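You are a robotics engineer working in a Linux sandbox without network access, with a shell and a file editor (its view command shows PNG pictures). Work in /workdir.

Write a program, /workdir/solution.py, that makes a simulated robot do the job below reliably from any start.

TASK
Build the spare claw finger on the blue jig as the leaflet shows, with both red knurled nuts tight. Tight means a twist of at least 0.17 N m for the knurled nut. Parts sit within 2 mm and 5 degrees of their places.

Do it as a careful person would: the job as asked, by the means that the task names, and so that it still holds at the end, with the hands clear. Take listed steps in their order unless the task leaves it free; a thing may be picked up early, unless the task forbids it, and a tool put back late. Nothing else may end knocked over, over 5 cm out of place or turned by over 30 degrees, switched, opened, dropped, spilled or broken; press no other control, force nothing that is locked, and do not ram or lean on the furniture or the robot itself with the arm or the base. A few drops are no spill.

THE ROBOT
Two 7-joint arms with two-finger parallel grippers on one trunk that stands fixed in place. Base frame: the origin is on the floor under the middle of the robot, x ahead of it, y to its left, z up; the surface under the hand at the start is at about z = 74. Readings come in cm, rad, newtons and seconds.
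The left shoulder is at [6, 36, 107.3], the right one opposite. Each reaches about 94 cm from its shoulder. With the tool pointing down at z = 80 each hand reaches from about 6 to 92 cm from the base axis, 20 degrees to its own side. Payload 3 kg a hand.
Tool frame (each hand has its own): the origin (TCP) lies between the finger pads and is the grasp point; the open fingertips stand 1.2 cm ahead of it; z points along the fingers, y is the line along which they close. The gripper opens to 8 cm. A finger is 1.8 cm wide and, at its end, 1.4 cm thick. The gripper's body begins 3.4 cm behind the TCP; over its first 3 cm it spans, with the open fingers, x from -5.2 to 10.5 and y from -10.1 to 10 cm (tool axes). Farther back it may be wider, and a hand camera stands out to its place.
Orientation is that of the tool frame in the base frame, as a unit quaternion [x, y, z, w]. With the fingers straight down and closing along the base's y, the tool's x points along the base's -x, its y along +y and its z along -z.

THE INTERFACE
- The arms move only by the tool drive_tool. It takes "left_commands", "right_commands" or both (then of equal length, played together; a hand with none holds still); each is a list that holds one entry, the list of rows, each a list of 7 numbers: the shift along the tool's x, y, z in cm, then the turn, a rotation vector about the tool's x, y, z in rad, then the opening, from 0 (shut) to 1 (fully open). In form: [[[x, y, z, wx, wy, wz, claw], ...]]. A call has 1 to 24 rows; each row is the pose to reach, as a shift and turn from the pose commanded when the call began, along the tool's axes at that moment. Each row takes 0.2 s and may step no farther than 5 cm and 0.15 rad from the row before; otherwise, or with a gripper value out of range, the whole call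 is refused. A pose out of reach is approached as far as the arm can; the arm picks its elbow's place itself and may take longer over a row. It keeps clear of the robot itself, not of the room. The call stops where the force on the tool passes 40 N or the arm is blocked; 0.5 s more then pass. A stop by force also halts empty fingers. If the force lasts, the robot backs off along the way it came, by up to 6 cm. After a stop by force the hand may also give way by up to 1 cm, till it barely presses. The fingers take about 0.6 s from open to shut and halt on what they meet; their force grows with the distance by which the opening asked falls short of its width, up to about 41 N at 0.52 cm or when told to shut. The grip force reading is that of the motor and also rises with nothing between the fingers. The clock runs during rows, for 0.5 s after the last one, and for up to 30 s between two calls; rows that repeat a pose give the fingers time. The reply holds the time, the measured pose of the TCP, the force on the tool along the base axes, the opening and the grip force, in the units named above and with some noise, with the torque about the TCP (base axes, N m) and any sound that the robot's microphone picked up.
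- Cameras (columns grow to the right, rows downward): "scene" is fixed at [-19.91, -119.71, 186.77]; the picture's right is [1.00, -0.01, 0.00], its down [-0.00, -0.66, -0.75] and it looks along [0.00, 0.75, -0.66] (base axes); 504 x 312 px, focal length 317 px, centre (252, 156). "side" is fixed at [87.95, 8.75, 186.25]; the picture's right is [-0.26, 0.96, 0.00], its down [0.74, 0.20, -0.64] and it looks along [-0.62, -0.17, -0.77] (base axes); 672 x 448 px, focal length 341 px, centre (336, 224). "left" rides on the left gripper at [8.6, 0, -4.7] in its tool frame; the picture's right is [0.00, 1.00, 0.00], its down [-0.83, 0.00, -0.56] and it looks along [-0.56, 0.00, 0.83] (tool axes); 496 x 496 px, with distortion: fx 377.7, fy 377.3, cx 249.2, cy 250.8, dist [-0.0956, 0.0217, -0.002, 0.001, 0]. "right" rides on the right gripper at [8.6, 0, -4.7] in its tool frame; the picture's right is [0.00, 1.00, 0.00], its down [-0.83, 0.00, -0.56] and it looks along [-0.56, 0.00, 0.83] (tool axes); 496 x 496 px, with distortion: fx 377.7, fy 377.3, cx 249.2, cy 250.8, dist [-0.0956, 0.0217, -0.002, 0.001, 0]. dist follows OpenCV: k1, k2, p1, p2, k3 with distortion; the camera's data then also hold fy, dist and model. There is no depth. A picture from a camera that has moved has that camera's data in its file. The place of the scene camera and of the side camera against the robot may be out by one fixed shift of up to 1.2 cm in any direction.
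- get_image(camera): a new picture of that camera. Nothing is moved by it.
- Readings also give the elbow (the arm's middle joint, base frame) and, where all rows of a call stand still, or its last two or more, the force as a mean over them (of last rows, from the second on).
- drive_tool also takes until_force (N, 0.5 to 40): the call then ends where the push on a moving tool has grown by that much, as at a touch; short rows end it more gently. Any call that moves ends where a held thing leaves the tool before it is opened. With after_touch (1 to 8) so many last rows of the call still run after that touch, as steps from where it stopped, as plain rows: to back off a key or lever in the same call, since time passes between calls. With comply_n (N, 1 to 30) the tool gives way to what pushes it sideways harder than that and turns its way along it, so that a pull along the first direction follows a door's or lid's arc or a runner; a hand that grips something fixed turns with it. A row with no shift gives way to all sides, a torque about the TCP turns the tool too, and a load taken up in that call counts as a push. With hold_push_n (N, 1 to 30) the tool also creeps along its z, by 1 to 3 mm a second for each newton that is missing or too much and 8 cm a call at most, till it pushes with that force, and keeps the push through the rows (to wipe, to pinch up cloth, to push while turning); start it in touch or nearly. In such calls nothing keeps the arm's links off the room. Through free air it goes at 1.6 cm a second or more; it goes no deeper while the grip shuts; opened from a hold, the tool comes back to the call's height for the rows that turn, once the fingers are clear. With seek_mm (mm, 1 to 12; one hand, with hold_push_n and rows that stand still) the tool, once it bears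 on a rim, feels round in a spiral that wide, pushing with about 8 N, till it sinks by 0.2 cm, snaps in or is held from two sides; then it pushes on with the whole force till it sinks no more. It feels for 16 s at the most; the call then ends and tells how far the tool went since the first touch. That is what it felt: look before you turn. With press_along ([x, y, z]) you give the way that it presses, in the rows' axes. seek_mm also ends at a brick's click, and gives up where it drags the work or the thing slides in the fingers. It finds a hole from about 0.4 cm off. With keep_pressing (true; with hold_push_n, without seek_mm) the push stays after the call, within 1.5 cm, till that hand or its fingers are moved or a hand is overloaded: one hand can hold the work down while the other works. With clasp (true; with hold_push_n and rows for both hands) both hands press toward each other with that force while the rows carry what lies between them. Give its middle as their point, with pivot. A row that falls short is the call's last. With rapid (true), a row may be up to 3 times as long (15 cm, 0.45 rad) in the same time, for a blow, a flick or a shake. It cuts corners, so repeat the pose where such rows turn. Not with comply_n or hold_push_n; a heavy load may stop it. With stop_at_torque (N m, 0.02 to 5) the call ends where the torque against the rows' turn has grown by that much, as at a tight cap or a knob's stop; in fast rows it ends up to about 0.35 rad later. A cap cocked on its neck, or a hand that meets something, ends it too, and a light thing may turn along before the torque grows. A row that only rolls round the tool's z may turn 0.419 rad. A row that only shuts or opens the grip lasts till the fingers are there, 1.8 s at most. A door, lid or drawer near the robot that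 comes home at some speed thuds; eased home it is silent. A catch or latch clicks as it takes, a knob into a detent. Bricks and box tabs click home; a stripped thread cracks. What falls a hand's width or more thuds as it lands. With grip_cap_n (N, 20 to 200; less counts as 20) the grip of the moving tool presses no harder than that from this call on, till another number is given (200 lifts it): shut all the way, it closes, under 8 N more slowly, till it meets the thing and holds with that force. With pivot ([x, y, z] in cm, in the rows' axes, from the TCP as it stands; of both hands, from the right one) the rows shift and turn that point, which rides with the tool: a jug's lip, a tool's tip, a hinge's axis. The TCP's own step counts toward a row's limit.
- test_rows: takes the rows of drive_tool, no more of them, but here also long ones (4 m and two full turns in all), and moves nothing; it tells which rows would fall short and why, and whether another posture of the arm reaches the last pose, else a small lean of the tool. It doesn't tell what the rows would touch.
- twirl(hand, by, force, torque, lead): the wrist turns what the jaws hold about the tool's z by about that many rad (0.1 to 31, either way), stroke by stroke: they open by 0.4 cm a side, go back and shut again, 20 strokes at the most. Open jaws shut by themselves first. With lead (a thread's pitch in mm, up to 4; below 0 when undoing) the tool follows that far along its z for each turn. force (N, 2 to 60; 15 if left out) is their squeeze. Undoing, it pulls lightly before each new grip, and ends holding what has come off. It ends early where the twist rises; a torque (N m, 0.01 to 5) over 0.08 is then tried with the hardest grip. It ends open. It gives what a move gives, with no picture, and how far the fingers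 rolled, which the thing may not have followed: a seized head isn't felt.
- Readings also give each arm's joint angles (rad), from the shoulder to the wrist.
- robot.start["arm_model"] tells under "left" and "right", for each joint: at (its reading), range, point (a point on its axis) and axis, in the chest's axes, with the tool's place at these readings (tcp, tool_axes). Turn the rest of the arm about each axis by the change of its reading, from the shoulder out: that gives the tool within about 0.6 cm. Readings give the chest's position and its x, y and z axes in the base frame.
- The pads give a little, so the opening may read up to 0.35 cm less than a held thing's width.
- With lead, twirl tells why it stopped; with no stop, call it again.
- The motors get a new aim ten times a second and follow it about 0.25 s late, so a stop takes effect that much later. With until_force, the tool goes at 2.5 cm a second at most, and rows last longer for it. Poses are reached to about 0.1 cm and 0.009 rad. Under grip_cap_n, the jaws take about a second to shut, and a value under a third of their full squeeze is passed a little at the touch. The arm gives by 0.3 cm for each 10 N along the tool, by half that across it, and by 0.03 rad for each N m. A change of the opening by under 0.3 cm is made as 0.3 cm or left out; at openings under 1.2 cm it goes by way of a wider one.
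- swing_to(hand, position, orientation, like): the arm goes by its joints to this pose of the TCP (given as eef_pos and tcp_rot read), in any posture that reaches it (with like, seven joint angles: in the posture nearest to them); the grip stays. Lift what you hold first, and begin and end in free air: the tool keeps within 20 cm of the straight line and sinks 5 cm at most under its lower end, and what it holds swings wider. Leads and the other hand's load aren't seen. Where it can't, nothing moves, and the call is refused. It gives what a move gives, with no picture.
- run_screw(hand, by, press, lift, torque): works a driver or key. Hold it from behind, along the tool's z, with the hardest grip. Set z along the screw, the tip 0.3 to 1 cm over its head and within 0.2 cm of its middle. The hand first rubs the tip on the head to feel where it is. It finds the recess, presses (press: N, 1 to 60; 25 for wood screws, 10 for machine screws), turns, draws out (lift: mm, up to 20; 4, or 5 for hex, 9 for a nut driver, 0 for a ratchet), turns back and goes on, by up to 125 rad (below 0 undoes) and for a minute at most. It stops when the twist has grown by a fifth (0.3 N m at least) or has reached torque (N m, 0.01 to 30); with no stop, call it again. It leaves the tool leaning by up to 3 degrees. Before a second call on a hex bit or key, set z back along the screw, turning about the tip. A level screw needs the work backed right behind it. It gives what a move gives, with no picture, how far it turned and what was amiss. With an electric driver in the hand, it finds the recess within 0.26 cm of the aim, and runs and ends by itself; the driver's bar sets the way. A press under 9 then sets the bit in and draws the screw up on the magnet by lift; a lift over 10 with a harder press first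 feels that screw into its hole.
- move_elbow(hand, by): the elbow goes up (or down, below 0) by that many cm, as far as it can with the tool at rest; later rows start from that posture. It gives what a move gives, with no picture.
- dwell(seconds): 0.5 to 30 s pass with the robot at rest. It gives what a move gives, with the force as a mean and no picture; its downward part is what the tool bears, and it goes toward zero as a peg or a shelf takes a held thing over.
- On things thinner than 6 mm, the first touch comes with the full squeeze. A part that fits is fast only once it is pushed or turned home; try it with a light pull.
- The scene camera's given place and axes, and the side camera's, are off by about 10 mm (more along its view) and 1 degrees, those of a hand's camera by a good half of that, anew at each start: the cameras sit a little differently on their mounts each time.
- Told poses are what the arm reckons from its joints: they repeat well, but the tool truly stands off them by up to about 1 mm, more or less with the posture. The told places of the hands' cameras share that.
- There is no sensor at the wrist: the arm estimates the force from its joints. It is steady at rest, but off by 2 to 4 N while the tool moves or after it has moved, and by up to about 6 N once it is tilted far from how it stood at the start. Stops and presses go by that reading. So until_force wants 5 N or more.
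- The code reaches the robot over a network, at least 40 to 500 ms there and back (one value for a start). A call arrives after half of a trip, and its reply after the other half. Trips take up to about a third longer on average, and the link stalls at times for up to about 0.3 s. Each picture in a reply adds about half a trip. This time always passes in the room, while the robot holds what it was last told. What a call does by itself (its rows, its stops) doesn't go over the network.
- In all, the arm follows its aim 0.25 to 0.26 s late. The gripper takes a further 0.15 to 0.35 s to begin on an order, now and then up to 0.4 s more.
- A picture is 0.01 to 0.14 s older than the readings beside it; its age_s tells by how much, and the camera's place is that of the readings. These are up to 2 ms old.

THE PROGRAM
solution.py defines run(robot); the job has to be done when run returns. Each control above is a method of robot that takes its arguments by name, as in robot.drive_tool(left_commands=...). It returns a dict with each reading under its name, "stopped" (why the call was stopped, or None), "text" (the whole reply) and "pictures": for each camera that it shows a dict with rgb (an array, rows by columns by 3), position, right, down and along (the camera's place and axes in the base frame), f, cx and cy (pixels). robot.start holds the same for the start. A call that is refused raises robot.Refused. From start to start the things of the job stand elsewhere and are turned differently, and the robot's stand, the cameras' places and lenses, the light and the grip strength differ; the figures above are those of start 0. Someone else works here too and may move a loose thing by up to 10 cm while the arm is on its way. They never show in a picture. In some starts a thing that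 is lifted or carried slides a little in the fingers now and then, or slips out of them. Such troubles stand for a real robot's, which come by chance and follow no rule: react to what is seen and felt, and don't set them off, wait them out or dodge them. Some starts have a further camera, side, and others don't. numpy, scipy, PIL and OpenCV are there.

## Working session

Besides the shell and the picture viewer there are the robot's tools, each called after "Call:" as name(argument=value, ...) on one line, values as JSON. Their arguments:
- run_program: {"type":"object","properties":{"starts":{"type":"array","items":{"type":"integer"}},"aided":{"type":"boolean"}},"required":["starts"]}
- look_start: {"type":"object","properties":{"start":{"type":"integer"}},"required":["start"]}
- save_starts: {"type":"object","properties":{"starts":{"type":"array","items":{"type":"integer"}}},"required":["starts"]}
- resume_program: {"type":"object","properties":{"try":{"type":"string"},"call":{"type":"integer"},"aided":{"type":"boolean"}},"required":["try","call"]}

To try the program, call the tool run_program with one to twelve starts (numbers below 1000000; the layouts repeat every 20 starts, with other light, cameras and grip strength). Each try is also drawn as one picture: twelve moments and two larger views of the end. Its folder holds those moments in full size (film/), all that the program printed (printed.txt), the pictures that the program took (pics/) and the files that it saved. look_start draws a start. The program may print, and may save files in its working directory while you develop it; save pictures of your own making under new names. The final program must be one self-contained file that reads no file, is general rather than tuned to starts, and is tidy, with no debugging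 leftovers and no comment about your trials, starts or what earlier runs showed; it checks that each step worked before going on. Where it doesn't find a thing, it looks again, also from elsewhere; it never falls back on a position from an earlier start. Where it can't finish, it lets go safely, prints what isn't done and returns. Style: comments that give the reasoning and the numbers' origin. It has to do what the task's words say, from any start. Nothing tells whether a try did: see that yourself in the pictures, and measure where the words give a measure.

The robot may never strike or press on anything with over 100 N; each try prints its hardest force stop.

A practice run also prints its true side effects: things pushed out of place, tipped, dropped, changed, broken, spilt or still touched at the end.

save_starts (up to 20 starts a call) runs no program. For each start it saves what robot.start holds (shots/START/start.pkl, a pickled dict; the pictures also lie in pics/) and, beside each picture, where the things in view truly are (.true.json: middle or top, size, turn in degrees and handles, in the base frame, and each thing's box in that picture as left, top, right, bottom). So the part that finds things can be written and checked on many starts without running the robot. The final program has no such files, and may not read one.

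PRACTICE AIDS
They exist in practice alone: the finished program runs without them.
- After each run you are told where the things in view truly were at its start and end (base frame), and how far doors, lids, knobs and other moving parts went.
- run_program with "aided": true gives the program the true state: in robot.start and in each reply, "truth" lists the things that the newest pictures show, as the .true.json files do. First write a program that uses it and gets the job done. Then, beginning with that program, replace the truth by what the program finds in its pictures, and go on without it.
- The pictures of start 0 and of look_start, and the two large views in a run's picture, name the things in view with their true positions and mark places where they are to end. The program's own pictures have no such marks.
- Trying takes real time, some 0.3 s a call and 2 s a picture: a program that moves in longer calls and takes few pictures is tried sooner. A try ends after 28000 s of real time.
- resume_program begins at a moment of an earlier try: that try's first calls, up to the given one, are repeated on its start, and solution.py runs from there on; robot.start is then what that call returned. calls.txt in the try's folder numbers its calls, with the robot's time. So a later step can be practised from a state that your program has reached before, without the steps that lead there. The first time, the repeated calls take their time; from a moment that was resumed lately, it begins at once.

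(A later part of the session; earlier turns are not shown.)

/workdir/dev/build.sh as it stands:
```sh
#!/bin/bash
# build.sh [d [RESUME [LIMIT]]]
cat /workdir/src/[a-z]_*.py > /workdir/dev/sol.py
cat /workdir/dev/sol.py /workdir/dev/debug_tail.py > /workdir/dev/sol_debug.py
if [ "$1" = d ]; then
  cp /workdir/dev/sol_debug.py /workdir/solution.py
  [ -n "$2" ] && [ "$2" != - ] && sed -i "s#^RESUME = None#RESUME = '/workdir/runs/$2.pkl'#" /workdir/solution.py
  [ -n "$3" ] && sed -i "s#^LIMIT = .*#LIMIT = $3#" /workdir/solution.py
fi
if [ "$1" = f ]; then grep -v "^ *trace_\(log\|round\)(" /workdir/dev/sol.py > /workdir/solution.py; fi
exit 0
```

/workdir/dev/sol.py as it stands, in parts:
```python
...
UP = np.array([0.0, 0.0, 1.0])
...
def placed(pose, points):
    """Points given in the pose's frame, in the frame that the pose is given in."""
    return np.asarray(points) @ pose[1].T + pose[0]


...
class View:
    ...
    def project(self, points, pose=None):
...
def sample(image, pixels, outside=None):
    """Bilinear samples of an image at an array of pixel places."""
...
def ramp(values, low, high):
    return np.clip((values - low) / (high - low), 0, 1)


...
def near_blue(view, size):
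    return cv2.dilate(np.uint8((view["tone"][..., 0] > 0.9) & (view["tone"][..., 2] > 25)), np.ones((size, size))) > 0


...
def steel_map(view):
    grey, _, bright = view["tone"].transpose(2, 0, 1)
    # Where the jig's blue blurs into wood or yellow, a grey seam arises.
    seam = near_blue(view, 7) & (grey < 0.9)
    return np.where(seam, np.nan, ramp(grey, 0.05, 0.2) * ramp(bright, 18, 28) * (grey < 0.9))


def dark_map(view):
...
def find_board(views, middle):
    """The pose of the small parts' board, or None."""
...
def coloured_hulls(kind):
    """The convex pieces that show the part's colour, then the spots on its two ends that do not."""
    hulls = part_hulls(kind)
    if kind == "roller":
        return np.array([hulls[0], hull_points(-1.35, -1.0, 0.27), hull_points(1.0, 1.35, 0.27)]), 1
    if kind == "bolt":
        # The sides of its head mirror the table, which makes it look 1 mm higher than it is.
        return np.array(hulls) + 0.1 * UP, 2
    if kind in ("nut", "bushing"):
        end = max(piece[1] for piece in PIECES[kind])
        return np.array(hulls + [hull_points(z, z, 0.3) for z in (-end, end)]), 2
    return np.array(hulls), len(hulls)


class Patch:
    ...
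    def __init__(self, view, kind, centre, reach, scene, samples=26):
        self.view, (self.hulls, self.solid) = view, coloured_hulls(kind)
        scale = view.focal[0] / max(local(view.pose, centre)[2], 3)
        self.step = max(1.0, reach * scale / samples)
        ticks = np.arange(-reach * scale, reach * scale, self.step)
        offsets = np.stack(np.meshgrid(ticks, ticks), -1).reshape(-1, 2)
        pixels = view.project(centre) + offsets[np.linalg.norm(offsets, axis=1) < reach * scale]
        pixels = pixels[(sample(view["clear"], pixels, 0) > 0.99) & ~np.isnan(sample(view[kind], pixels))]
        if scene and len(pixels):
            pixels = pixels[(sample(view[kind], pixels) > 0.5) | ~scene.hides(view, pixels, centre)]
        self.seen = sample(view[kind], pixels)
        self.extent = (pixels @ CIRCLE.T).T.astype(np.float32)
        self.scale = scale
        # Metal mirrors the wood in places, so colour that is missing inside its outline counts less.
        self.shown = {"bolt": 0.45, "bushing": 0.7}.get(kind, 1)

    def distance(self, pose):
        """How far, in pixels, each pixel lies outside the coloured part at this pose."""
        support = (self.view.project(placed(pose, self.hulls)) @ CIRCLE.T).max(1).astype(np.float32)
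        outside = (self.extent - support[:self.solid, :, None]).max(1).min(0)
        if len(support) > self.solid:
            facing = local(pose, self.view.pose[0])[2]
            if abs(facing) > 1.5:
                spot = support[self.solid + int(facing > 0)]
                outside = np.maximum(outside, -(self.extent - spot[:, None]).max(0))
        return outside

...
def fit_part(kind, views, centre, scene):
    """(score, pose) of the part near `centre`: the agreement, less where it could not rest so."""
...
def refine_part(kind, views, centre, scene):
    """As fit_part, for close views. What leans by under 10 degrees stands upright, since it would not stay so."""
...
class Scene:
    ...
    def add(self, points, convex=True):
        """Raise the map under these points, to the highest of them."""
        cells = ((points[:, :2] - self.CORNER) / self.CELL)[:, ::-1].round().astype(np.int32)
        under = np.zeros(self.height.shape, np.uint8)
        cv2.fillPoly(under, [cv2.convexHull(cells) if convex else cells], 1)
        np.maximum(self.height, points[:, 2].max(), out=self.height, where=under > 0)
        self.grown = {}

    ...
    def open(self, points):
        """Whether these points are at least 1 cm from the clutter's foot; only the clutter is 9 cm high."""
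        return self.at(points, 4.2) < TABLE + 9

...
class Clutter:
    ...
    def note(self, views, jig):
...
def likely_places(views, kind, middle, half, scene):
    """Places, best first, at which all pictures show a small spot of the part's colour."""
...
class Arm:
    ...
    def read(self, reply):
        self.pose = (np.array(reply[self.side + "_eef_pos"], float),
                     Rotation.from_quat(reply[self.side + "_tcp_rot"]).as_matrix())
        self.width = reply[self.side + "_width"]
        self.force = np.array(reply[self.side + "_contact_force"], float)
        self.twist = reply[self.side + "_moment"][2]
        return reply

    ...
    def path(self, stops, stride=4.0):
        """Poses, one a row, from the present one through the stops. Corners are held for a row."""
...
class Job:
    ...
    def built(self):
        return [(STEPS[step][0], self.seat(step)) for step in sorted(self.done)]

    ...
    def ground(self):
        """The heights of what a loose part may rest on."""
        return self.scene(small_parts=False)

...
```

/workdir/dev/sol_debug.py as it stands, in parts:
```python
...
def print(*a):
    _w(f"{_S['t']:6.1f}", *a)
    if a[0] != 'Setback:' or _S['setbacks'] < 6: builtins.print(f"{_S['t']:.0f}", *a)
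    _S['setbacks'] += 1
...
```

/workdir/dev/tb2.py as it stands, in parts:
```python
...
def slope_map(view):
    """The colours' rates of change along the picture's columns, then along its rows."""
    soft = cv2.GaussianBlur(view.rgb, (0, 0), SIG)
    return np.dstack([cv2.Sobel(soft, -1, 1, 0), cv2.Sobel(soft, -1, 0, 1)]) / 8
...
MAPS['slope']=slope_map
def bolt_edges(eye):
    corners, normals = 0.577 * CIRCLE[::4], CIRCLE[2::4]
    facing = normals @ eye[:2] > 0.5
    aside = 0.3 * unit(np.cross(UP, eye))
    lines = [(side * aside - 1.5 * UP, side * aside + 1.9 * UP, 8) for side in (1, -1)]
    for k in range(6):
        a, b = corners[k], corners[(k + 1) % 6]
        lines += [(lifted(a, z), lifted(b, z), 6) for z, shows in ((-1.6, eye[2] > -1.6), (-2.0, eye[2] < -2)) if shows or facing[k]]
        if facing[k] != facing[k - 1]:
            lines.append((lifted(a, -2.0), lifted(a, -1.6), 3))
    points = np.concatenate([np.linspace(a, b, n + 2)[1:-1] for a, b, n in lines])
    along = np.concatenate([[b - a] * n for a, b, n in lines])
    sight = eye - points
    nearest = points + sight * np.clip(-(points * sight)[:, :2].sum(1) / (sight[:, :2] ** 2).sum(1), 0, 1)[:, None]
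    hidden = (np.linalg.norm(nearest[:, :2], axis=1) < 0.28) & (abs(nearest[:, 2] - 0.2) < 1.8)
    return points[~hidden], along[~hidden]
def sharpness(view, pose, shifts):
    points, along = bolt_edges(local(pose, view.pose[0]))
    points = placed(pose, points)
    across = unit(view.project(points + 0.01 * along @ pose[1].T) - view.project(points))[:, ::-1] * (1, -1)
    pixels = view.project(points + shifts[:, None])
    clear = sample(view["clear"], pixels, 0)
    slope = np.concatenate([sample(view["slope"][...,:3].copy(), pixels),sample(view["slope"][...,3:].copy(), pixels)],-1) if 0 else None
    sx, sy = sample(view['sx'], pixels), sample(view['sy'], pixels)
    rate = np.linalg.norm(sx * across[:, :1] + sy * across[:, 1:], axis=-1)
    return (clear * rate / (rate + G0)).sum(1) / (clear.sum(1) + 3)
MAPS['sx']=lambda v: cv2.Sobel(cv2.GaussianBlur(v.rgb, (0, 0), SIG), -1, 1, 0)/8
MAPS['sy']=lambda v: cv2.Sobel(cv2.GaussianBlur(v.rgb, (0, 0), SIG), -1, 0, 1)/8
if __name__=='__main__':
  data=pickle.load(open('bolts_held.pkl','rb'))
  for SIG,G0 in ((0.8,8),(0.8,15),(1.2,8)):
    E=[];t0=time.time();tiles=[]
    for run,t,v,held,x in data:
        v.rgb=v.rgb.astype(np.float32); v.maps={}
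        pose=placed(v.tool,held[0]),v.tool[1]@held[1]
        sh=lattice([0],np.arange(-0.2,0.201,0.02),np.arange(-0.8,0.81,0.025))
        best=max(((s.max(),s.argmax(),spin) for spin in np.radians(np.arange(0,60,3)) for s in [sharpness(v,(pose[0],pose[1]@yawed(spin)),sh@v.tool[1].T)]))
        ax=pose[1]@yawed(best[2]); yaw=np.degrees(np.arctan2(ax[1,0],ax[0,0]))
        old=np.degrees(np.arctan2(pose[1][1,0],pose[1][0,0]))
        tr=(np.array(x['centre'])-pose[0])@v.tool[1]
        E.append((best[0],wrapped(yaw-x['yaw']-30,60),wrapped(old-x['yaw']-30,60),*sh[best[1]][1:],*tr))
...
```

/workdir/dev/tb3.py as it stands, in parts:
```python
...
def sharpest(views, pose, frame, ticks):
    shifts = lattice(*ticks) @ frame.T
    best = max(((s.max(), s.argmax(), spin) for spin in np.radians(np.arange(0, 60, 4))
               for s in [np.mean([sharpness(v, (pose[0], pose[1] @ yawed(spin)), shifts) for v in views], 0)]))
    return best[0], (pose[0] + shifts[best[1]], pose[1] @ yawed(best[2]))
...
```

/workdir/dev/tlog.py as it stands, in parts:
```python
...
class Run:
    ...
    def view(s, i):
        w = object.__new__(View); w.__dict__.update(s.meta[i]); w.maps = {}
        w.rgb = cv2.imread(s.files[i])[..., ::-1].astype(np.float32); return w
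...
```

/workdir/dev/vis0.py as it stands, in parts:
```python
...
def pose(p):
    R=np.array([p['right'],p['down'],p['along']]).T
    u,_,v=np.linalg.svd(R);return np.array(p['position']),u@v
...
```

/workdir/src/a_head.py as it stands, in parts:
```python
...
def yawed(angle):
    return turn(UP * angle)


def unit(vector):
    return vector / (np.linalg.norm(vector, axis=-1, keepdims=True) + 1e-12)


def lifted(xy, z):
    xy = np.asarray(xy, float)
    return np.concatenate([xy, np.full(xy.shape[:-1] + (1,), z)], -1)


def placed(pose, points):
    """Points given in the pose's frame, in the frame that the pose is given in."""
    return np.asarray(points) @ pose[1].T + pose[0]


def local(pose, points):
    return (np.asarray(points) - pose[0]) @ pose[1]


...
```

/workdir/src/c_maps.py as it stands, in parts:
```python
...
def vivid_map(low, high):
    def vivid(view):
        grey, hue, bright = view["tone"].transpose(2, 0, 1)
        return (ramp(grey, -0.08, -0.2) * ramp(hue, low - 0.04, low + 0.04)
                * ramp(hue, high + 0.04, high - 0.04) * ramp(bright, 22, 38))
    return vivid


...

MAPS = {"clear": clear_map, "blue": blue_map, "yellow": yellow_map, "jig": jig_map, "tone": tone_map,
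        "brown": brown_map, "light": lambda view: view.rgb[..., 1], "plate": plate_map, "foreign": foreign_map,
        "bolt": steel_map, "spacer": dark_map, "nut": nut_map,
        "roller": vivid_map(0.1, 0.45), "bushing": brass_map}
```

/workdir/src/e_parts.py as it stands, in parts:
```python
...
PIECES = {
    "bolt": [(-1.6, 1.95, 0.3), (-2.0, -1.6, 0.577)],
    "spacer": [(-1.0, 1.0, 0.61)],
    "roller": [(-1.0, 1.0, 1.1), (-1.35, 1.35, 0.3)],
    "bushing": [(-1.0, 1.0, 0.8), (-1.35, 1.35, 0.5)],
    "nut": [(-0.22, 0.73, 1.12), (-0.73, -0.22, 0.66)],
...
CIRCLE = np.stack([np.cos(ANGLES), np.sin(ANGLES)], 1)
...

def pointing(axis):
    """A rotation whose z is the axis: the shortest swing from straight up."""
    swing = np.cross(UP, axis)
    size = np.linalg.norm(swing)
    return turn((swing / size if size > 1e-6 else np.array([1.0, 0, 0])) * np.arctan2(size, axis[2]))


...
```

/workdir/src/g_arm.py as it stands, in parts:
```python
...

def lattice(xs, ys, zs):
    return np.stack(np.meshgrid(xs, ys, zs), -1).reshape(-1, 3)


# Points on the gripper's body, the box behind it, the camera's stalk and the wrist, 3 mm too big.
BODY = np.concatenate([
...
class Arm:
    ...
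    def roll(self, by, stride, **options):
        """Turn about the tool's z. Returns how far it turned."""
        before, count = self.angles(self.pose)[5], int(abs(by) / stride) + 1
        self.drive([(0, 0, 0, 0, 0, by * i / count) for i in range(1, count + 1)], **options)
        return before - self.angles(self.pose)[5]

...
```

View /workdir/dev/a.png

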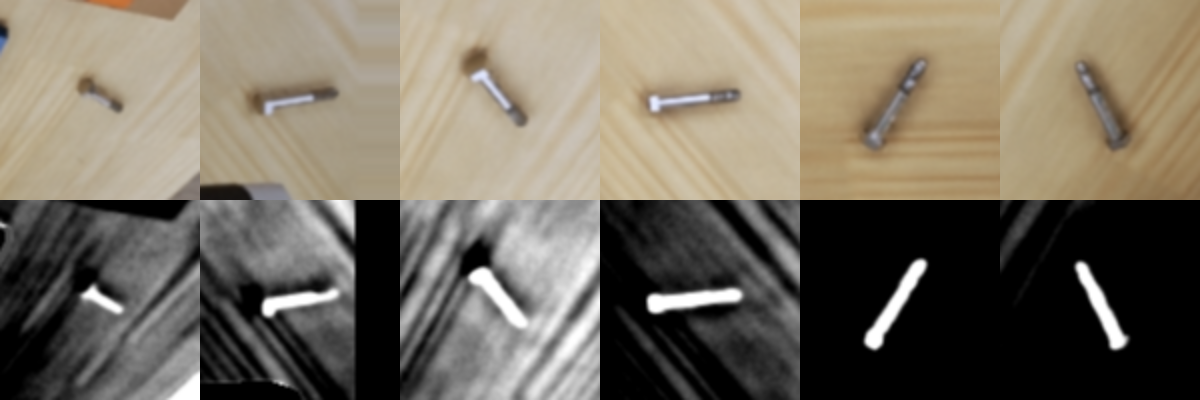

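```bash
cd /workdir; python - <<'E'
import re
def sub(f,a,b):
    s=open(f).read(); assert s.count(a)==1,(f,a,s.count(a)); open(f,'w').write(s.replace(a,b))
sub('src/c_maps.py','''    grey, _, bright = view["tone"].transpose(2, 0, 1)
    # Where the jig's blue blurs into wood or yellow, a grey seam arises.
    seam = near_blue(view, 7) & (grey < 0.9)
    return np.where(seam, np.nan, ramp(grey, 0.05, 0.2) * ramp(bright, 18, 28) * (grey < 0.9))
''','''    grey, _, bright = view["tone"].transpose(2, 0, 1)
    # Against the light the table has a grey sheen. Where the jig's blue blurs into wood, a grey seam arises.
    sheen = cv2.medianBlur(np.uint8(1000 * np.clip(grey, 0, 0.2)), 61) / 1000
    seam = near_blue(view, 7) & (grey < 0.9)
    return np.where(seam, np.nan, ramp(grey - sheen, 0.05, 0.2) * ramp(bright, 18, 28) * (grey < 0.9))
''')
sub('src/e_parts.py','''    if kind == "bolt":
        # The sides of its head mirror the table, which makes it look 1 mm higher than it is.
        return np.array(hulls) + 0.1 * UP, 2
''','')
sub('src/e_parts.py','''        # Metal mirrors the wood in places, so colour that is missing inside its outline counts less.
        self.shown = {"bolt": 0.45, "bushing": 0.7}.get(kind, 1)
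''','''        # Metal mirrors the wood in places, so colour that is missing inside its outline counts less.
        # On a bolt these are the lower sides, which makes it look 1 mm higher than it is.
        self.shown = {"bolt": 0.45, "bushing": 0.7}.get(kind, 1)
        self.lift = 0.1 * UP * (kind == "bolt")
''')
sub('src/e_parts.py','self.view.project(placed(pose, self.hulls))','self.view.project(placed(pose, self.hulls) + self.lift)')
E
cd dev; cp sol.py sol_old.py; ./build.sh; cat > t5.py <<'E'
import sys, importlib, os, time, glob
if sys.argv[1]=='old': sys.modules['sol']=importlib.import_module('sol_old')
from tlog import *
out=[]
for run in sorted(os.listdir('/workdir/runs')):
    if run[:3] not in ('022','023') or not os.path.exists(f'/workdir/runs/{run}/log.pkl'): continue
    R=Run(run); states=sorted(int(f.split('_')[-1][:-4]) for f in glob.glob(R.dir+'/state_*.pkl'))
    groups=[]
    for i,m in enumerate(R.meta):
        p,ax=m['told']; d=(p[2]-74)/-ax[2,2]; aim=p+ax[:,2]*d
        if m['side']=='right' and d>29.5 and m['call']>states[3]:
            if groups and np.linalg.norm(groups[-1][0]-aim)<1.5 and i==groups[-1][1][-1]+1 and len(groups[-1][1])<4: groups[-1][1].append(i)
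            else: groups.append((aim,[i]))
    seen=set()
    for aim,ids in groups:
        if len(ids)<2: continue
        job=R.job(max(s for s in states if s<=R.meta[ids[0]]['call']))
        if {0,1}<=job.done: continue
        T={tuple(t['centre']):t for i in ids for t in R.meta[i]['truth'] if t['name']=='hex bolt' and all(np.linalg.norm(t['centre']-s[0])>1 for _,s in job.built())}
        T=[t for t in T.values() if abs(np.array(t['centre'])-aim)[:2].max()<14]
        key=(tuple(aim.round(-0)//3),tuple(sorted(tuple(np.round(t['centre'])) for t in T)))
        if not T or key in seen: continue
        seen.add(key)
        views=[R.view(i) for i in ids]; t0=time.time()
        if job.board is None: job.clutter.note(views,job.jig); job.board=find_board(views,aim)
        g=job.ground(); fits=[]
        for n,c in zip(range(16),likely_places(views,'bolt',aim,22,g)):
            if all(np.linalg.norm(c - pose[0]) > 1.8 or score < .4 for _,score, pose in fits) and all(np.linalg.norm(c-s[0])>1.1 for _,s in job.built()): fits.append((n,*fit_part('bolt',views,c,g)))
        allT=[t['centre'] for i in ids for t in R.meta[i]['truth'] if t['name'] in ('hex bolt',)]
        false=[(round(s,2),p[0].round().tolist()) for n,s,p in fits if min(np.linalg.norm(p[0]-c) for c in allT)>1.5]
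        res=[max([(round(s,2),n) for n,s,p in fits if np.linalg.norm(p[0]-t['centre'])<1.2],default=(0,-1))+('L' if t['tilt']>30 else 'S',) for t in T]
        print(run[2:3],run[-2:],len(ids),*res,'F',max(false,default=0),round(time.time()-t0),flush=True)
E
(OMP_NUM_THREADS=1 python t5.py old > o1 2>&1 &) ; OMP_NUM_THREADS=1 python t5.py new > o2 2>&1; sleep 15; paste -d'|' <(cut -c1-85 o1) <(cut -c7-85 o2) | tr -d "'()" | sed 's/\.0//g'
```

```text
2 26 4 0.57, 1, S np.float640.49, 2, S F 0.4, [30, -29, 75] 7| 0.57, 0, S np.float640.48, 2, S F np.float640.34, [65, -43, 7
2 28 4 0.63, 1, S 0.72, 0, S F 0.4, [30, -4, 76] 5| 0.64, 1, S 0.73, 0, S F np.float640.49, [60, 3, 75] 7
2 29 4 0.69, 0, S 0.62, 1, S F 0.39, [50, -38, 76] 6| 0.68, 0, S 0.61, 1, S F np.float640.38, [49, -39, 75] 6
2 32 4 0.68, 1, S 0.65, 0, S F 0.4, [45, -39, 75] 6| 0.68, 1, S 0.68, 0, S F 0.4, [45, -39, 75] 5
2 33 4 0.64, 1, S 0.7, 0, S F np.float640.39, [46, -38, 75] 5| 0.64, 1, S 0.7, 0, S F 0.41, [48, -39, 75] 4
2 34 4 0.55, 2, S 0.69, 0, S F np.float640.39, [63, -39, 75] 7| 0.55, 3, S 0.7, 0, S F 0.38, [48, -39, 74] 6
2 36 4 0.52, 2, S 0.59, 0, S F 0.38, [44, -39, 75] 7| 0.52, 1, S 0.59, 0, S F 0.39, [49, -39, 74] 6
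3 40 4 0.63, 1, S 0.61, 2, S F 0.4, [47, -48, 75] 8| 0.67, 0, S 0.61, 2, S F 0.4, [48, -48, 75] 7
3 41 4 0.6, 0, S 0.61, 1, S F np.float640.33, [34, -11, 76] 6| 0.57, 1, S 0.61, 0, S F 0.4, [54, -39, 74] 7
3 42 4 0.68, 0, S 0.59, 3, S F np.float640.4, [36, -7, 75] 8| 0.69, 0, S 0.58, 1, S F 0.32, [35, -6, 74] 6
3 43 4 0.56, 1, L 0.52, 0, L F 0.36, [65, -18, 76] 6| 0.55, 0, L np.float640.52, 1, L F 0.4, [53, -44, 75] 6
3 44 4 0.55, 0, L 0.63, 1, S F np.float640.34, [49, -44, 76] 6| 0.52, 0, L 0.62, 1, S F np.float640.4, [53, -44, 74] 6
3 44 4 0.56, 4, L F 0.39, [50, -44, 75] 7| 0.55, 3, L F 0.4, [53, -44, 74] 7
3 45 4 0.62, 1, S 0.61, 0, L F 0.41, [44, -29, 75] 7| 0.62, 1, S np.float640.61, 0, L F np.float640.44, [47, -29, 7
3 45 3 0.61, 0, L F 0.36, [55, 9, 76] 4| 0.52, 1, L F np.float640.32, [26, 10, 76] 4
3 47 4 0.61, 1, S 0.66, 0, S F np.float640.41, [44, -34, 75] 6| 0.6, 1, S 0.65, 0, S F np.float640.41, [47, -34, 74] 4
3 50 4 0.6, 4, S 0.64, 3, S F 0.43, [36, -10, 75] 5| 0.6, 1, S 0.64, 0, S F 0.41, [51, -39, 74] 5
3 51 4 np.float640.52, 0, L 0.58, 1, L F 0.43, [58, -39, 75] 5| np.float640.46, 0, L 0.58, 1, L F np.float640.41, [58, -39, 7
3 51 4 0.55, 0, L F 0.41, [56, -39, 74] 6| 0.5, 0, L F np.float640.41, [58, -39, 74] 4
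3 51 4 0.41, 3, L 0.43, 2, L F np.float640.32, [39, -10, 75] 5| 0.39, 2, L 0.4, 1, L F np.float640.29, [62, 26, 77] 4
3 51 4 0.45, 2, L 0.44, 5, L F np.float640.33, [40, -11, 75] 4| np.float640.42, 1, L 0.41, 4, L F np.float640.28, [62, 26, 76
3 52 4 0.68, 1, S 0.64, 0, S F 0.4, [45, -39, 75] 6| 0.69, 1, S 0.67, 0, S F 0.41, [45, -39, 75] 5
3 55 4 0, -1, S 0.68, 0, L F 0.32, [56, -19, 76] 9| 0.58, 5, S 0.66, 0, L F 0.37, [50, -39, 75] 6
3 55 4 0.66, 4, S 0.6, 1, L F np.float640.37, [35, -8, 75] 6| 0.69, 4, S np.float640.61, 1, L F 0.29, [55, 25, 76] 6
3 55 4 0.44, 9, L F 0.36, [64, 26, 76] 5| 0.51, 1, L F 0.35, [64, 26, 76] 6
3 59 4 0.64, 1, S 0.55, 2, S F np.float640.37, [35, -8, 76] 5| 0.63, 0, S 0.55, 1, S F np.float640.37, [51, -34, 75] 6
```

```bash
cd /workdir; python - <<'E'
def sub(f,a,b):
    s=open(f).read(); assert s.count(a)==1,(f,a,s.count(a)); open(f,'w').write(s.replace(a,b))
sub('src/c_maps.py','''MAPS = {"clear"''','''def slope_map(rightward, downward):
    return lambda view: cv2.Sobel(cv2.GaussianBlur(view.rgb, (0, 0), 0.8), -1, rightward, downward) / 8


MAPS = {"clear"''')
sub('src/c_maps.py','''        "bolt": steel_map, "spacer": dark_map, "nut": nut_map,
        "roller": vivid_map(0.1, 0.45), "bushing": brass_map}''','''        "rightward": slope_map(1, 0), "downward": slope_map(0, 1),
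        "bolt": steel_map, "spacer": dark_map, "nut": nut_map, "roller": vivid_map(0.1, 0.45), "bushing": brass_map}''')
sub('src/g_arm.py','''def lattice(xs, ys, zs):
    return np.stack(np.meshgrid(xs, ys, zs), -1).reshape(-1, 3)


''','')
sub('src/a_head.py','''def placed(pose, points):''','''def lattice(xs, ys, zs):
    return np.stack(np.meshgrid(xs, ys, zs), -1).reshape(-1, 3)


def placed(pose, points):''')
sub('src/e_parts.py','''def pointing(axis):''','''def bolt_edges(eye):
    """Points on the edges of a bolt that show from `eye`, and the edges' directions, in the bolt's frame."""
    (_, tip, radius), (foot, shoulder, corner) = PIECES["bolt"]
    facing, aside = CIRCLE[2::4] @ eye[:2] > corner * np.cos(np.pi / 6), radius * unit(np.cross(UP, eye))
    lines = [(side * aside + shoulder * UP, side * aside + tip * UP, 8) for side in (1, -1)]
    for k, (a, b) in enumerate(zip(corner * CIRCLE[::4], corner * np.roll(CIRCLE[::4], -1, 0))):
        lines += [(lifted(a, z), lifted(b, z), 6) for z, up in ((shoulder, 1), (foot, -1))
                  if facing[k] or up * (eye[2] - z) > 0]
        if facing[k] != facing[k - 1]:
            lines.append((lifted(a, foot), lifted(a, shoulder), 3))
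    points = np.concatenate([np.linspace(a, b, count + 2)[1:-1] for a, b, count in lines])
    along = np.concatenate([[b - a] * count for a, b, count in lines])
    # The shank hides a point if the line of sight passes through it.
    sight = eye - points
    passing = points + sight * np.clip(-(points * sight)[:, :2].sum(1) / (sight[:, :2] ** 2).sum(1), 0, 1)[:, None]
    shown = (np.linalg.norm(passing[:, :2], axis=1) > 0.93 * radius) | (passing[:, 2] < shoulder) | (passing[:, 2] > tip)
    return points[shown], along[shown]


def fit_bolt_edges(views, pose, aside, lengthwise, spins=15):
    """(sharpness, pose) for the spin and shift, up to the given ones, at which a bolt's edges are sharpest.

    Steel takes on the colours round it, but its edges always show: this gives the turn of its hexagon to 6 degrees.
    """
    shifts = lattice(*[np.linspace(-aside, aside, 5)] * 2, np.linspace(-lengthwise, lengthwise, 21)) @ pose[1].T
    fits = []
    for axes in (pose[1] @ yawed(np.pi / 3 * i / spins) for i in range(spins)):
        total = count = 0
        for view in views:
            points, along = bolt_edges(local((pose[0], axes), view.pose[0]))
            points = placed((pose[0], axes), points)
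            tangent = unit(view.project(points + 0.01 * along @ axes.T) - view.project(points))
            pixels = view.project(points + shifts[:, None])
            step = np.linalg.norm(sample(view["rightward"], pixels) * tangent[:, 1:]
                                  - sample(view["downward"], pixels) * tangent[:, :1], axis=-1)
            clear = sample(view["clear"], pixels, 0)
            total, count = total + (clear * step / (step + 12)).sum(1), count + clear.sum(1)
        sharpness = total / (count + 5)
        fits.append((float(sharpness.max()), (pose[0] + shifts[sharpness.argmax()], axes)))
    return max(fits, key=lambda found: found[0])


def pointing(axis):''')
E
cd dev; ./build.sh; sed -e "s/^        allT=/        fits=[(n,round(float(s),2)+1000*round(fit_bolt_edges(views,p,.25,.5,3)[0]*100),p) for n,s,p in fits if s>.3]\n        allT=/" -e 's/(round(s,2),n)/(round(s,2),n)/' t5.py > t6.py;  OMP_NUM_THREADS=1 python t6.py new 2>&1 | tr -d "'()" | sed 's/000\./|/g; s/np.float64//g; s/\.0\b//g'
```

```text
2 26 4 61|57, 0, S 59|48, 2, S F 32|34, [65, -43, 75] 5
2 28 4 56|64, 1, S 61|73, 0, S F 49|35, [68, -29, 76] 5
2 29 4 60|68, 0, S 58|61, 1, S F 50|35, [68, -39, 75] 4
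2 32 4 63|68, 1, S 61|68, 0, S F 54|32, [64, -39, 76] 4
2 33 4 55|64, 1, S 67|7, 0, S F 42|33, [44, -39, 76] 3
2 34 4 50|55, 3, S 64|7, 0, S F 54|33, [64, -39, 76] 5
2 36 4 57|52, 1, S 59|59, 0, S F 50|31, [65, -39, 76] 6
3 40 4 64|67, 0, S 58|61, 2, S F 57|34, [64, -49, 76] 7
3 41 4 63|57, 1, S 62|61, 0, S F 51|31, [70, -39, 76] 6
3 42 4 70|69, 0, S 63|58, 1, S F 27|31, [34, -18, 75] 7
3 43 4 53|55, 0, L 48|52, 1, L F 52|34, [70, -45, 76] 7
3 44 4 55|52, 0, L 63|62, 1, S F 55|36, [69, -45, 75] 6
3 44 4 57|55, 3, L F 55|34, [69, -44, 76] 7
3 45 4 52|62, 1, S 55|46, 2, L F 29|42, [44, -29, 75] 6
3 45 3 49|52, 1, L F 37|32, [25, 11, 75] 3
3 47 4 52|6, 1, S 62|65, 0, S F 35|35, [63, -34, 75] 4
3 50 4 66|6, 1, S 62|64, 0, S F 42|34, [79, -14, 76] 5
3 51 4 57|46, 0, L 50|58, 1, L F 32|36, [54, -38, 75] 4
3 51 4 59|5, 0, L F 41|37, [54, -39, 75] 4
3 51 4 48|39, 2, L 54|4, 1, L F 0 3
3 51 4 52|42, 1, L 44|41, 4, L F 0 3
3 52 4 63|69, 1, S 64|67, 0, S F 52|37, [65, -40, 75] 3
3 55 4 51|58, 5, S 53|66, 0, L F 50|34, [71, -39, 76] 4
3 55 4 59|69, 4, S 48|42, 13, L F 0 4
3 55 4 54|51, 1, L F 47|32, [65, 26, 76] 3
3 59 4 66|63, 0, S 58|55, 1, S F 37|37, [51, -34, 75] 4
```

```bash
cd /workdir/dev; cat > tb4.py <<'E'
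from tlog import *
import os, glob
for run in sorted(os.listdir('/workdir/runs')):
    if run[:3] not in ('022','023') or not os.path.exists(f'/workdir/runs/{run}/log.pkl'): continue
    R=Run(run); states=sorted(int(f.split('_')[-1][:-4]) for f in glob.glob(R.dir+'/state_*.pkl'))
    for g,a,k,t in R.log:
        if g=='locate' and a[0]=='bolt':
            pose=a[2]; lying=pose[1][2,2]<0.999
            if not lying and int(t)%4 and a[1]>0.47: continue
            views=[R.view(i) for i in k['views']]
            job=R.job(min([s for s in states if s>=views[0].call] or [states[-1]]))
            T=[x for v in views for x in v.truth if x['name']=='hex bolt']
            x=min(T,key=lambda x:np.linalg.norm(x['centre']-pose[0])) if T else dict(centre=[0,0,0],yaw=0,tilt=0)
            sc,pose=refine_part('bolt',views,pose[0],job.ground())
            s,p=fit_bolt_edges(views,pose,.12,.4)
            print(run[2:3],run[-2:],round(t),'L' if lying else 'S',f'{a[1]:.2f}>{sc:.2f} {s:.2f}',x['centre']-pose[0],f"{local(pose,x['centre'])[2]:.2f} {local(p,x['centre'])[2]:.2f}",round(np.degrees(np.arccos(pose[1][2,2]))),x['tilt'])
E
python tb4.py
```

```text
2 26 117 S 0.52>0.46 0.55 [ 0.05  0.07 -0.  ] -0.00 -0.08 0 0
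2 28 133 S 0.49>0.51 0.59 [ 0.03 -0.02 -0.  ] -0.00 -0.08 0 0
2 34 68 S 0.61>0.57 0.61 [ 0.03  0.03 -0.  ] -0.00 -0.28 0 0
3 40 120 S 0.53>0.53 0.63 [-0.09 -0.08  0.  ] 0.00 0.04 0 0
3 41 84 S 0.53>0.52 0.62 [-0.02  0.01 -0.  ] -0.00 -0.00 0 0
3 43 67 L 0.64>0.62 0.52 [-0.02 -0.05  0.01] -0.01 -0.05 94 94
3 43 134 S 0.45>0.45 0.57 [-0.03  0.    0.  ] -0.00 -0.04 0 0
3 43 175 L 0.64>0.62 0.54 [-0.04 -0.07  0.06] -0.04 -0.08 96 94
3 43 235 S 0.44>0.43 0.57 [-0.06 -0.05  0.  ] -0.00 -0.04 0 0
3 43 298 S 0.46>0.45 0.58 [-0.03  0.01  0.  ] -0.00 -0.04 0 0
3 44 64 S 0.54>0.54 0.61 [-0.06  0.02 -0.  ] -0.00 -0.00 0 0
3 44 131 L 0.61>0.44 0.62 [-0.06 -0.03  0.04] -0.01 -0.09 89 93
3 44 327 L 0.52>0.52 0.55 [-0.17 -0.06  0.05] 0.17 0.05 91 94
3 44 393 S 0.49>0.48 0.62 [-0.07  0.    0.  ] -0.00 -0.00 0 0
3 45 220 L 0.60>0.57 0.54 [-0.03 -0.06 -0.02] -0.07 0.05 97 94
3 45 343 L 0.60>0.59 0.55 [ 0.01 -0.01  0.06] -0.02 0.06 97 94
3 45 439 S 0.17>0.01 0.17 [11.42 19.12 -1.6 ] -1.60 -1.28 0 94
3 45 478 L 0.31>0.31 0.08 [10.59 39.69  3.37] 19.74 19.46 89 0
3 45 532 L 0.59>0.57 0.55 [0.02 0.04 0.07] -0.03 0.01 96 94
3 45 685 S 0.51>0.50 0.61 [0.03 0.03 0.  ] -0.00 -0.00 0 0
3 47 72 S 0.59>0.56 0.56 [-0.11 -0.    0.  ] 0.00 0.00 0 0
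3 51 132 L 0.63>0.51 0.51 [-0.14  0.04  0.  ] 0.05 0.05 86 77
3 51 227 L 0.56>0.55 0.51 [-0.05 -0.06  0.08] 0.04 0.12 99 94
3 51 319 L 0.57>0.56 0.55 [-0.04 -0.05  0.05] -0.06 -0.06 94 94
3 51 364 L 0.40>0.46 0.53 [-0.06 -0.05  0.03] 0.05 0.13 99 94
3 51 426 L 0.50>0.52 0.51 [-0.08 -0.   -0.01] 0.08 0.12 91 93
3 51 504 L 0.51>0.52 0.52 [-0.09  0.02 -0.09] 0.08 0.12 91 93
3 55 191 L 0.64>0.62 0.56 [-0.07 -0.01  0.04] -0.01 -0.01 95 94
3 55 654 L 0.65>0.64 0.51 [-0.09  0.03  0.05] 0.08 0.16 95 93
```

```bash
cd /workdir/runs; grep -r -i "twirl" --include=printed.txt --include=log.txt . | cut -c1-330 | grep -v "'stopped', 'text'"; grep -h "last look" 02[23]*/log.txt | awk '{print $4}' | sort -n | head -12 | tr '\n' ' '; grep -h -A3 "inspect: plate" 02[23]*/log.txt | grep touch | awk '{print $0}' | cut -c1-60 | head -50 | awk '{printf "%s | ", $0} END {print ""}' | sed 's/touch://g; s/ \+/ /g'
```

```text
./013_start16/printed.txt: 874.7 r twirl p=[54.32 -0.63 80.74] rot=[ 0.     0.006 -0.04 ] F=[-1.4 -0.5  1.3] M=[-0.13, -0.13, 0.04] w=3.51 gf=0.0  ['fingers rolled: 2.286', 'strokes: 4', 'stopped: the twist at the wrist rose to the torque asked for']
./013_start16/printed.txt: 889.7 r twirl p=[54.32 -0.63 80.75] rot=[ 0.     0.004 -0.464] F=[ 0.5 -1.1  1. ] M=[-0.07, -0.14, 0.24] w=3.51 gf=0.1  ['fingers rolled: 0.332', 'strokes: 2', 'stopped: the twist at the wrist rose to the torque asked for']
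./010_start16/printed.txt: 448.7 r twirl {'by': 31.0, 'force': 15, 'torque': 0.25, 'lead': 1.0} p=[54.55 12.73 81.2 ] rot=[ 0.015  0.002 -1.443] F=[-0.5 -0.3  1.7] M=[-0.02, -0.26, 0.21] w=3.54 gf=0.0  ['fingers rolled: 15.708', 'strokes: 6']
./010_start16/printed.txt: 515.9 r twirl {'by': 31.0, 'force': 15, 'torque': 0.25, 'lead': 1.0} p=[54.54 12.71 81.39] rot=[ 0.004 -0.002 -1.434] F=[ 0.1 -0.2  0.7] M=[-0.08, -0.11, 0.15] w=3.51 gf=0.1  ['fingers rolled: 15.708', 'strokes: 6']
./010_start16/printed.txt: 583.8 r twirl {'by': 31.0, 'force': 15, 'torque': 0.25, 'lead': 1.0} p=[54.53 12.76 81.48] rot=[ 0.002 -0.004 -1.431] F=[-1.1 -0.8  1.7] M=[-0.01, -0.23, 0.19] w=3.51 gf=0.2  ['fingers rolled: 15.708', 'strokes: 6']
./010_start16/printed.txt: 609.3 r twirl {'by': 3.0, 'force': 15, 'torque': 0.25, 'lead': 1.0} p=[54.54 12.71 81.53] rot=[-0.006 -0.002 -1.287] F=[ 0.1 -0.6  1. ] M=[0.0, -0.06, 0.3] w=3.48 gf=0.1  ['fingers rolled: 3.002', 'strokes: 3']
./010_start16/printed.txt: 700.4 r twirl {'by': 31.0, 'force': 15, 'torque': 0.25, 'lead': 1.0} p=[54.23 -0.47 81.18] rot=[ 0.014 -0.    -1.761] F=[-2.2 -0.8  2.6] M=[0.02, -0.39, 0.16] w=3.54 gf=0.1  ['fingers rolled: 17.453', 'strokes: 7']
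./010_start16/printed.txt: 761.7 r twirl {'by': 31.0, 'force': 15, 'torque': 0.25, 'lead': 1.0} p=[54.31 -0.62 81.  ] rot=[ 0.009 -0.002 -1.761] F=[-0.9 -0.2  1.7] M=[-0.07, -0.25, 0.23] w=3.54 gf=0.1  ['fingers rolled: 15.708', 'strokes: 6']
./010_start16/printed.txt: 809.0 r twirl {'by': 31.0, 'force': 15, 'torque': 0.25, 'lead': 1.0} p=[54.3  -0.63 81.  ] rot=[ 0.002 -0.008  0.559] F=[ 0.4 -0.2  0. ] M=[-0.06, -0.01, 0.3] w=3.51 gf=0.1  ['fingers rolled: 6.999', 'strokes: 5', 'stopped: the twist at the wrist rose to the torque asked for']
./009_start16/printed.txt: 256.0 r twirl {'by': 6.0, 'force': 15, 'torque': 0.25, 'lead': 1.0} p=[54.43 12.71 81.33] rot=[0.014 0.    0.285] F=[ 0.  -0.5 -0.1] M=[0.04, 0.06, 0.16] w=3.54 gf=0.1  ['fingers rolled: 6.004', 'strokes: 3']
./009_start16/printed.txt: 319.4 r twirl {'by': 31.0, 'force': 15, 'torque': 0.25, 'lead': 1.0} p=[54.52 12.71 81.14] rot=[ 0.007  0.007 -1.458] F=[ 0.2 -1.1  1.2] M=[0.1, 0.07, 0.07] w=3.54 gf=0.0  ['fingers rolled: 17.453', 'strokes: 7']
./009_start16/printed.txt: 379.5 r twirl {'by': 31.0, 'force': 15, 'torque': 0.25, 'lead': 1.0} p=[54.5  12.76 81.06] rot=[ 0.015  0.002 -1.455] F=[ 0.7 -0.9  0.8] M=[0.08, -0.1, 0.22] w=3.51 gf=0.1  ['fingers rolled: 15.708', 'strokes: 6']
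0.00 0.00 0.45 0.45 0.46 0.47 0.47 0.48 0.48 0.48 0.52 0.52  191.1 [ 0.05 0. -0.2 ] [0.9 1.2 0.4] | 849.0 [-0.02 -0.01 -0.15] [-0.1 0.8 -1. ] | 242.3 [-0. 0.02 -0.09] [ 0.4 -0.3 0. ] | 492.0 [ 0.06 0.08 -0.09] [0.4 0.3 0.7] | 213.8 [ 0.05 -0.01 -0.17] [ 0.1 -1.7 3.8] | 421.0 [ 0.01 0. -0.03] [ 1.3 1.2 -0.8] | 173.7 [ 0.03 -0.05 -0.08] [-0.4 -0.8 1.5] | 224.9 [ 0.02 -0.03 -0.13] [-3.5 0.5 4.9] | 460.4 [ 0.02 -0.01 -0.04] [ 0.6 -0.3 1.3] | 181.4 [ 0.06 -0.02 -0.15] [-2.5 -2.1 4.8] | 419.7 [-0.04 -0.02 -0.15] [-3.3 -0.8 0.2] | 171.9 [ 0.05 0.02 -0.15] [-1.5 -0.2 4. ] | 510.6 [ 0.09 -0.05 -0.1 ] [0.9 0.8 2.2] | 200.1 [ 0.06 0.04 -0.04] [ 1. -1.2 0.2] | 607.5 [-0.01 -0.04 -0.08] [-0.2 -0.4 3.7] | 224.6 [-0.05 -0.03 -0.1 ] [-0.6 1.6 3. ] | 560.0 [-0.03 -0.05 -0.22] [ 0. -0.6 3.3] | 270.2 [ 0. -0.04 -0.19] [ 2. -2.1 3.7] | 558.8 [ 0.01 -0.03 -0.14] [1.3 0.5 3. ] | 370.4 [0.01 0.02 3.16] [ 0.1 -0.2 1.2] | 377.3 [0.03 0.01 3.04] [-1.7 -0.4 -0.7] | 391.7 [ 0.05 0.01 -0.17] [-1.1 -1. 2.9] | 648.2 [ 0.08 -0.01 0.63] [ 0.2 -0.7 -0.6] | 655.6 [ 0.02 -0.02 0.1 ] [ 0.9 -0.4 -0.1] | 461.6 [-0.02 0.02 -0.18] [-0.1 1.6 1. ] | 891.7 [ 0.03 -0.03 -0.05] [ 1.9 1.1 -1. ] | 777.3 [0.05 0.01 3.33] [ 1.2 0.9 -1.7] | 785.9 [ 0.07 -0.03 2.34] [ 2.2 0.5 -0.1] | 796.0 [-0.04 0. 0.18] [0. 0.4 0.9] | 1072.0 [-0.02 0. 0.69] [ 0.3 -1.2 -0.7] | 1079.1 [ 0.04 -0.06 0.62] [ 1.2 -0.2 -2.9] | 1090.0 [ 0.04 -0.07 0.8 ] [ 0.7 1.2 -1.9] | 1097.3 [0.03 0.02 0.74] [0.9 1. 1.1] | 1107.5 [ 0.01 -0.05 0.94] [ 1. -1. -1.] | 1114.8 [0.03 0. 0.86] [ 0.3 -1.1 -0.8] | 1154.2 [ 0.02 -0.01 0.87] [ 1.1 -0.5 -0.2] | 1161.8 [0.03 0. 0.69] [ 0.7 0.4 -1.9] | 1169.3 [ 0.05 -0.02 0.59] [1.2 0.2 0.2] | 1179.2 [0.01 0. 0.91] [0.2 0.4 0.1] | 1186.8 [ 0. -0.06 0.58] [ 0. -0.6 -1.2] | 1194.0 [0.02 0.03 0.53] [0.6 1.4 0.1] | 1204.2 [ 0.06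 -0.02 0.73] [ 0.7 0.5 -1.9] | 1211.6 [-0.02 -0.04 0.7 ] [ 0.7 -0.5 -1.4] | 1253.2 [0.13 0.04 1.04] [ 1. -2.6 -0.3] | 1260.9 [-0.07 -0. 0.65] [ 0.8 0.8 -2.7] | 1269.0 [0.01 0.01 0.08] [ 0. -0.9 -0.3] | 199.2 [-0.02 -0.03 -0.18] [0.4 0. 1.9] | 303.8 [ 0.01 -0.05 -0.14] [-0.6 1.4 5.4] | 657.3 [ 0.05 -0.07 -0.19] [-0.6 0.7 3.5] | 178.9 [-0.01 -0.03 -0.07] [-0.1 0.3 -0.2] | 
```

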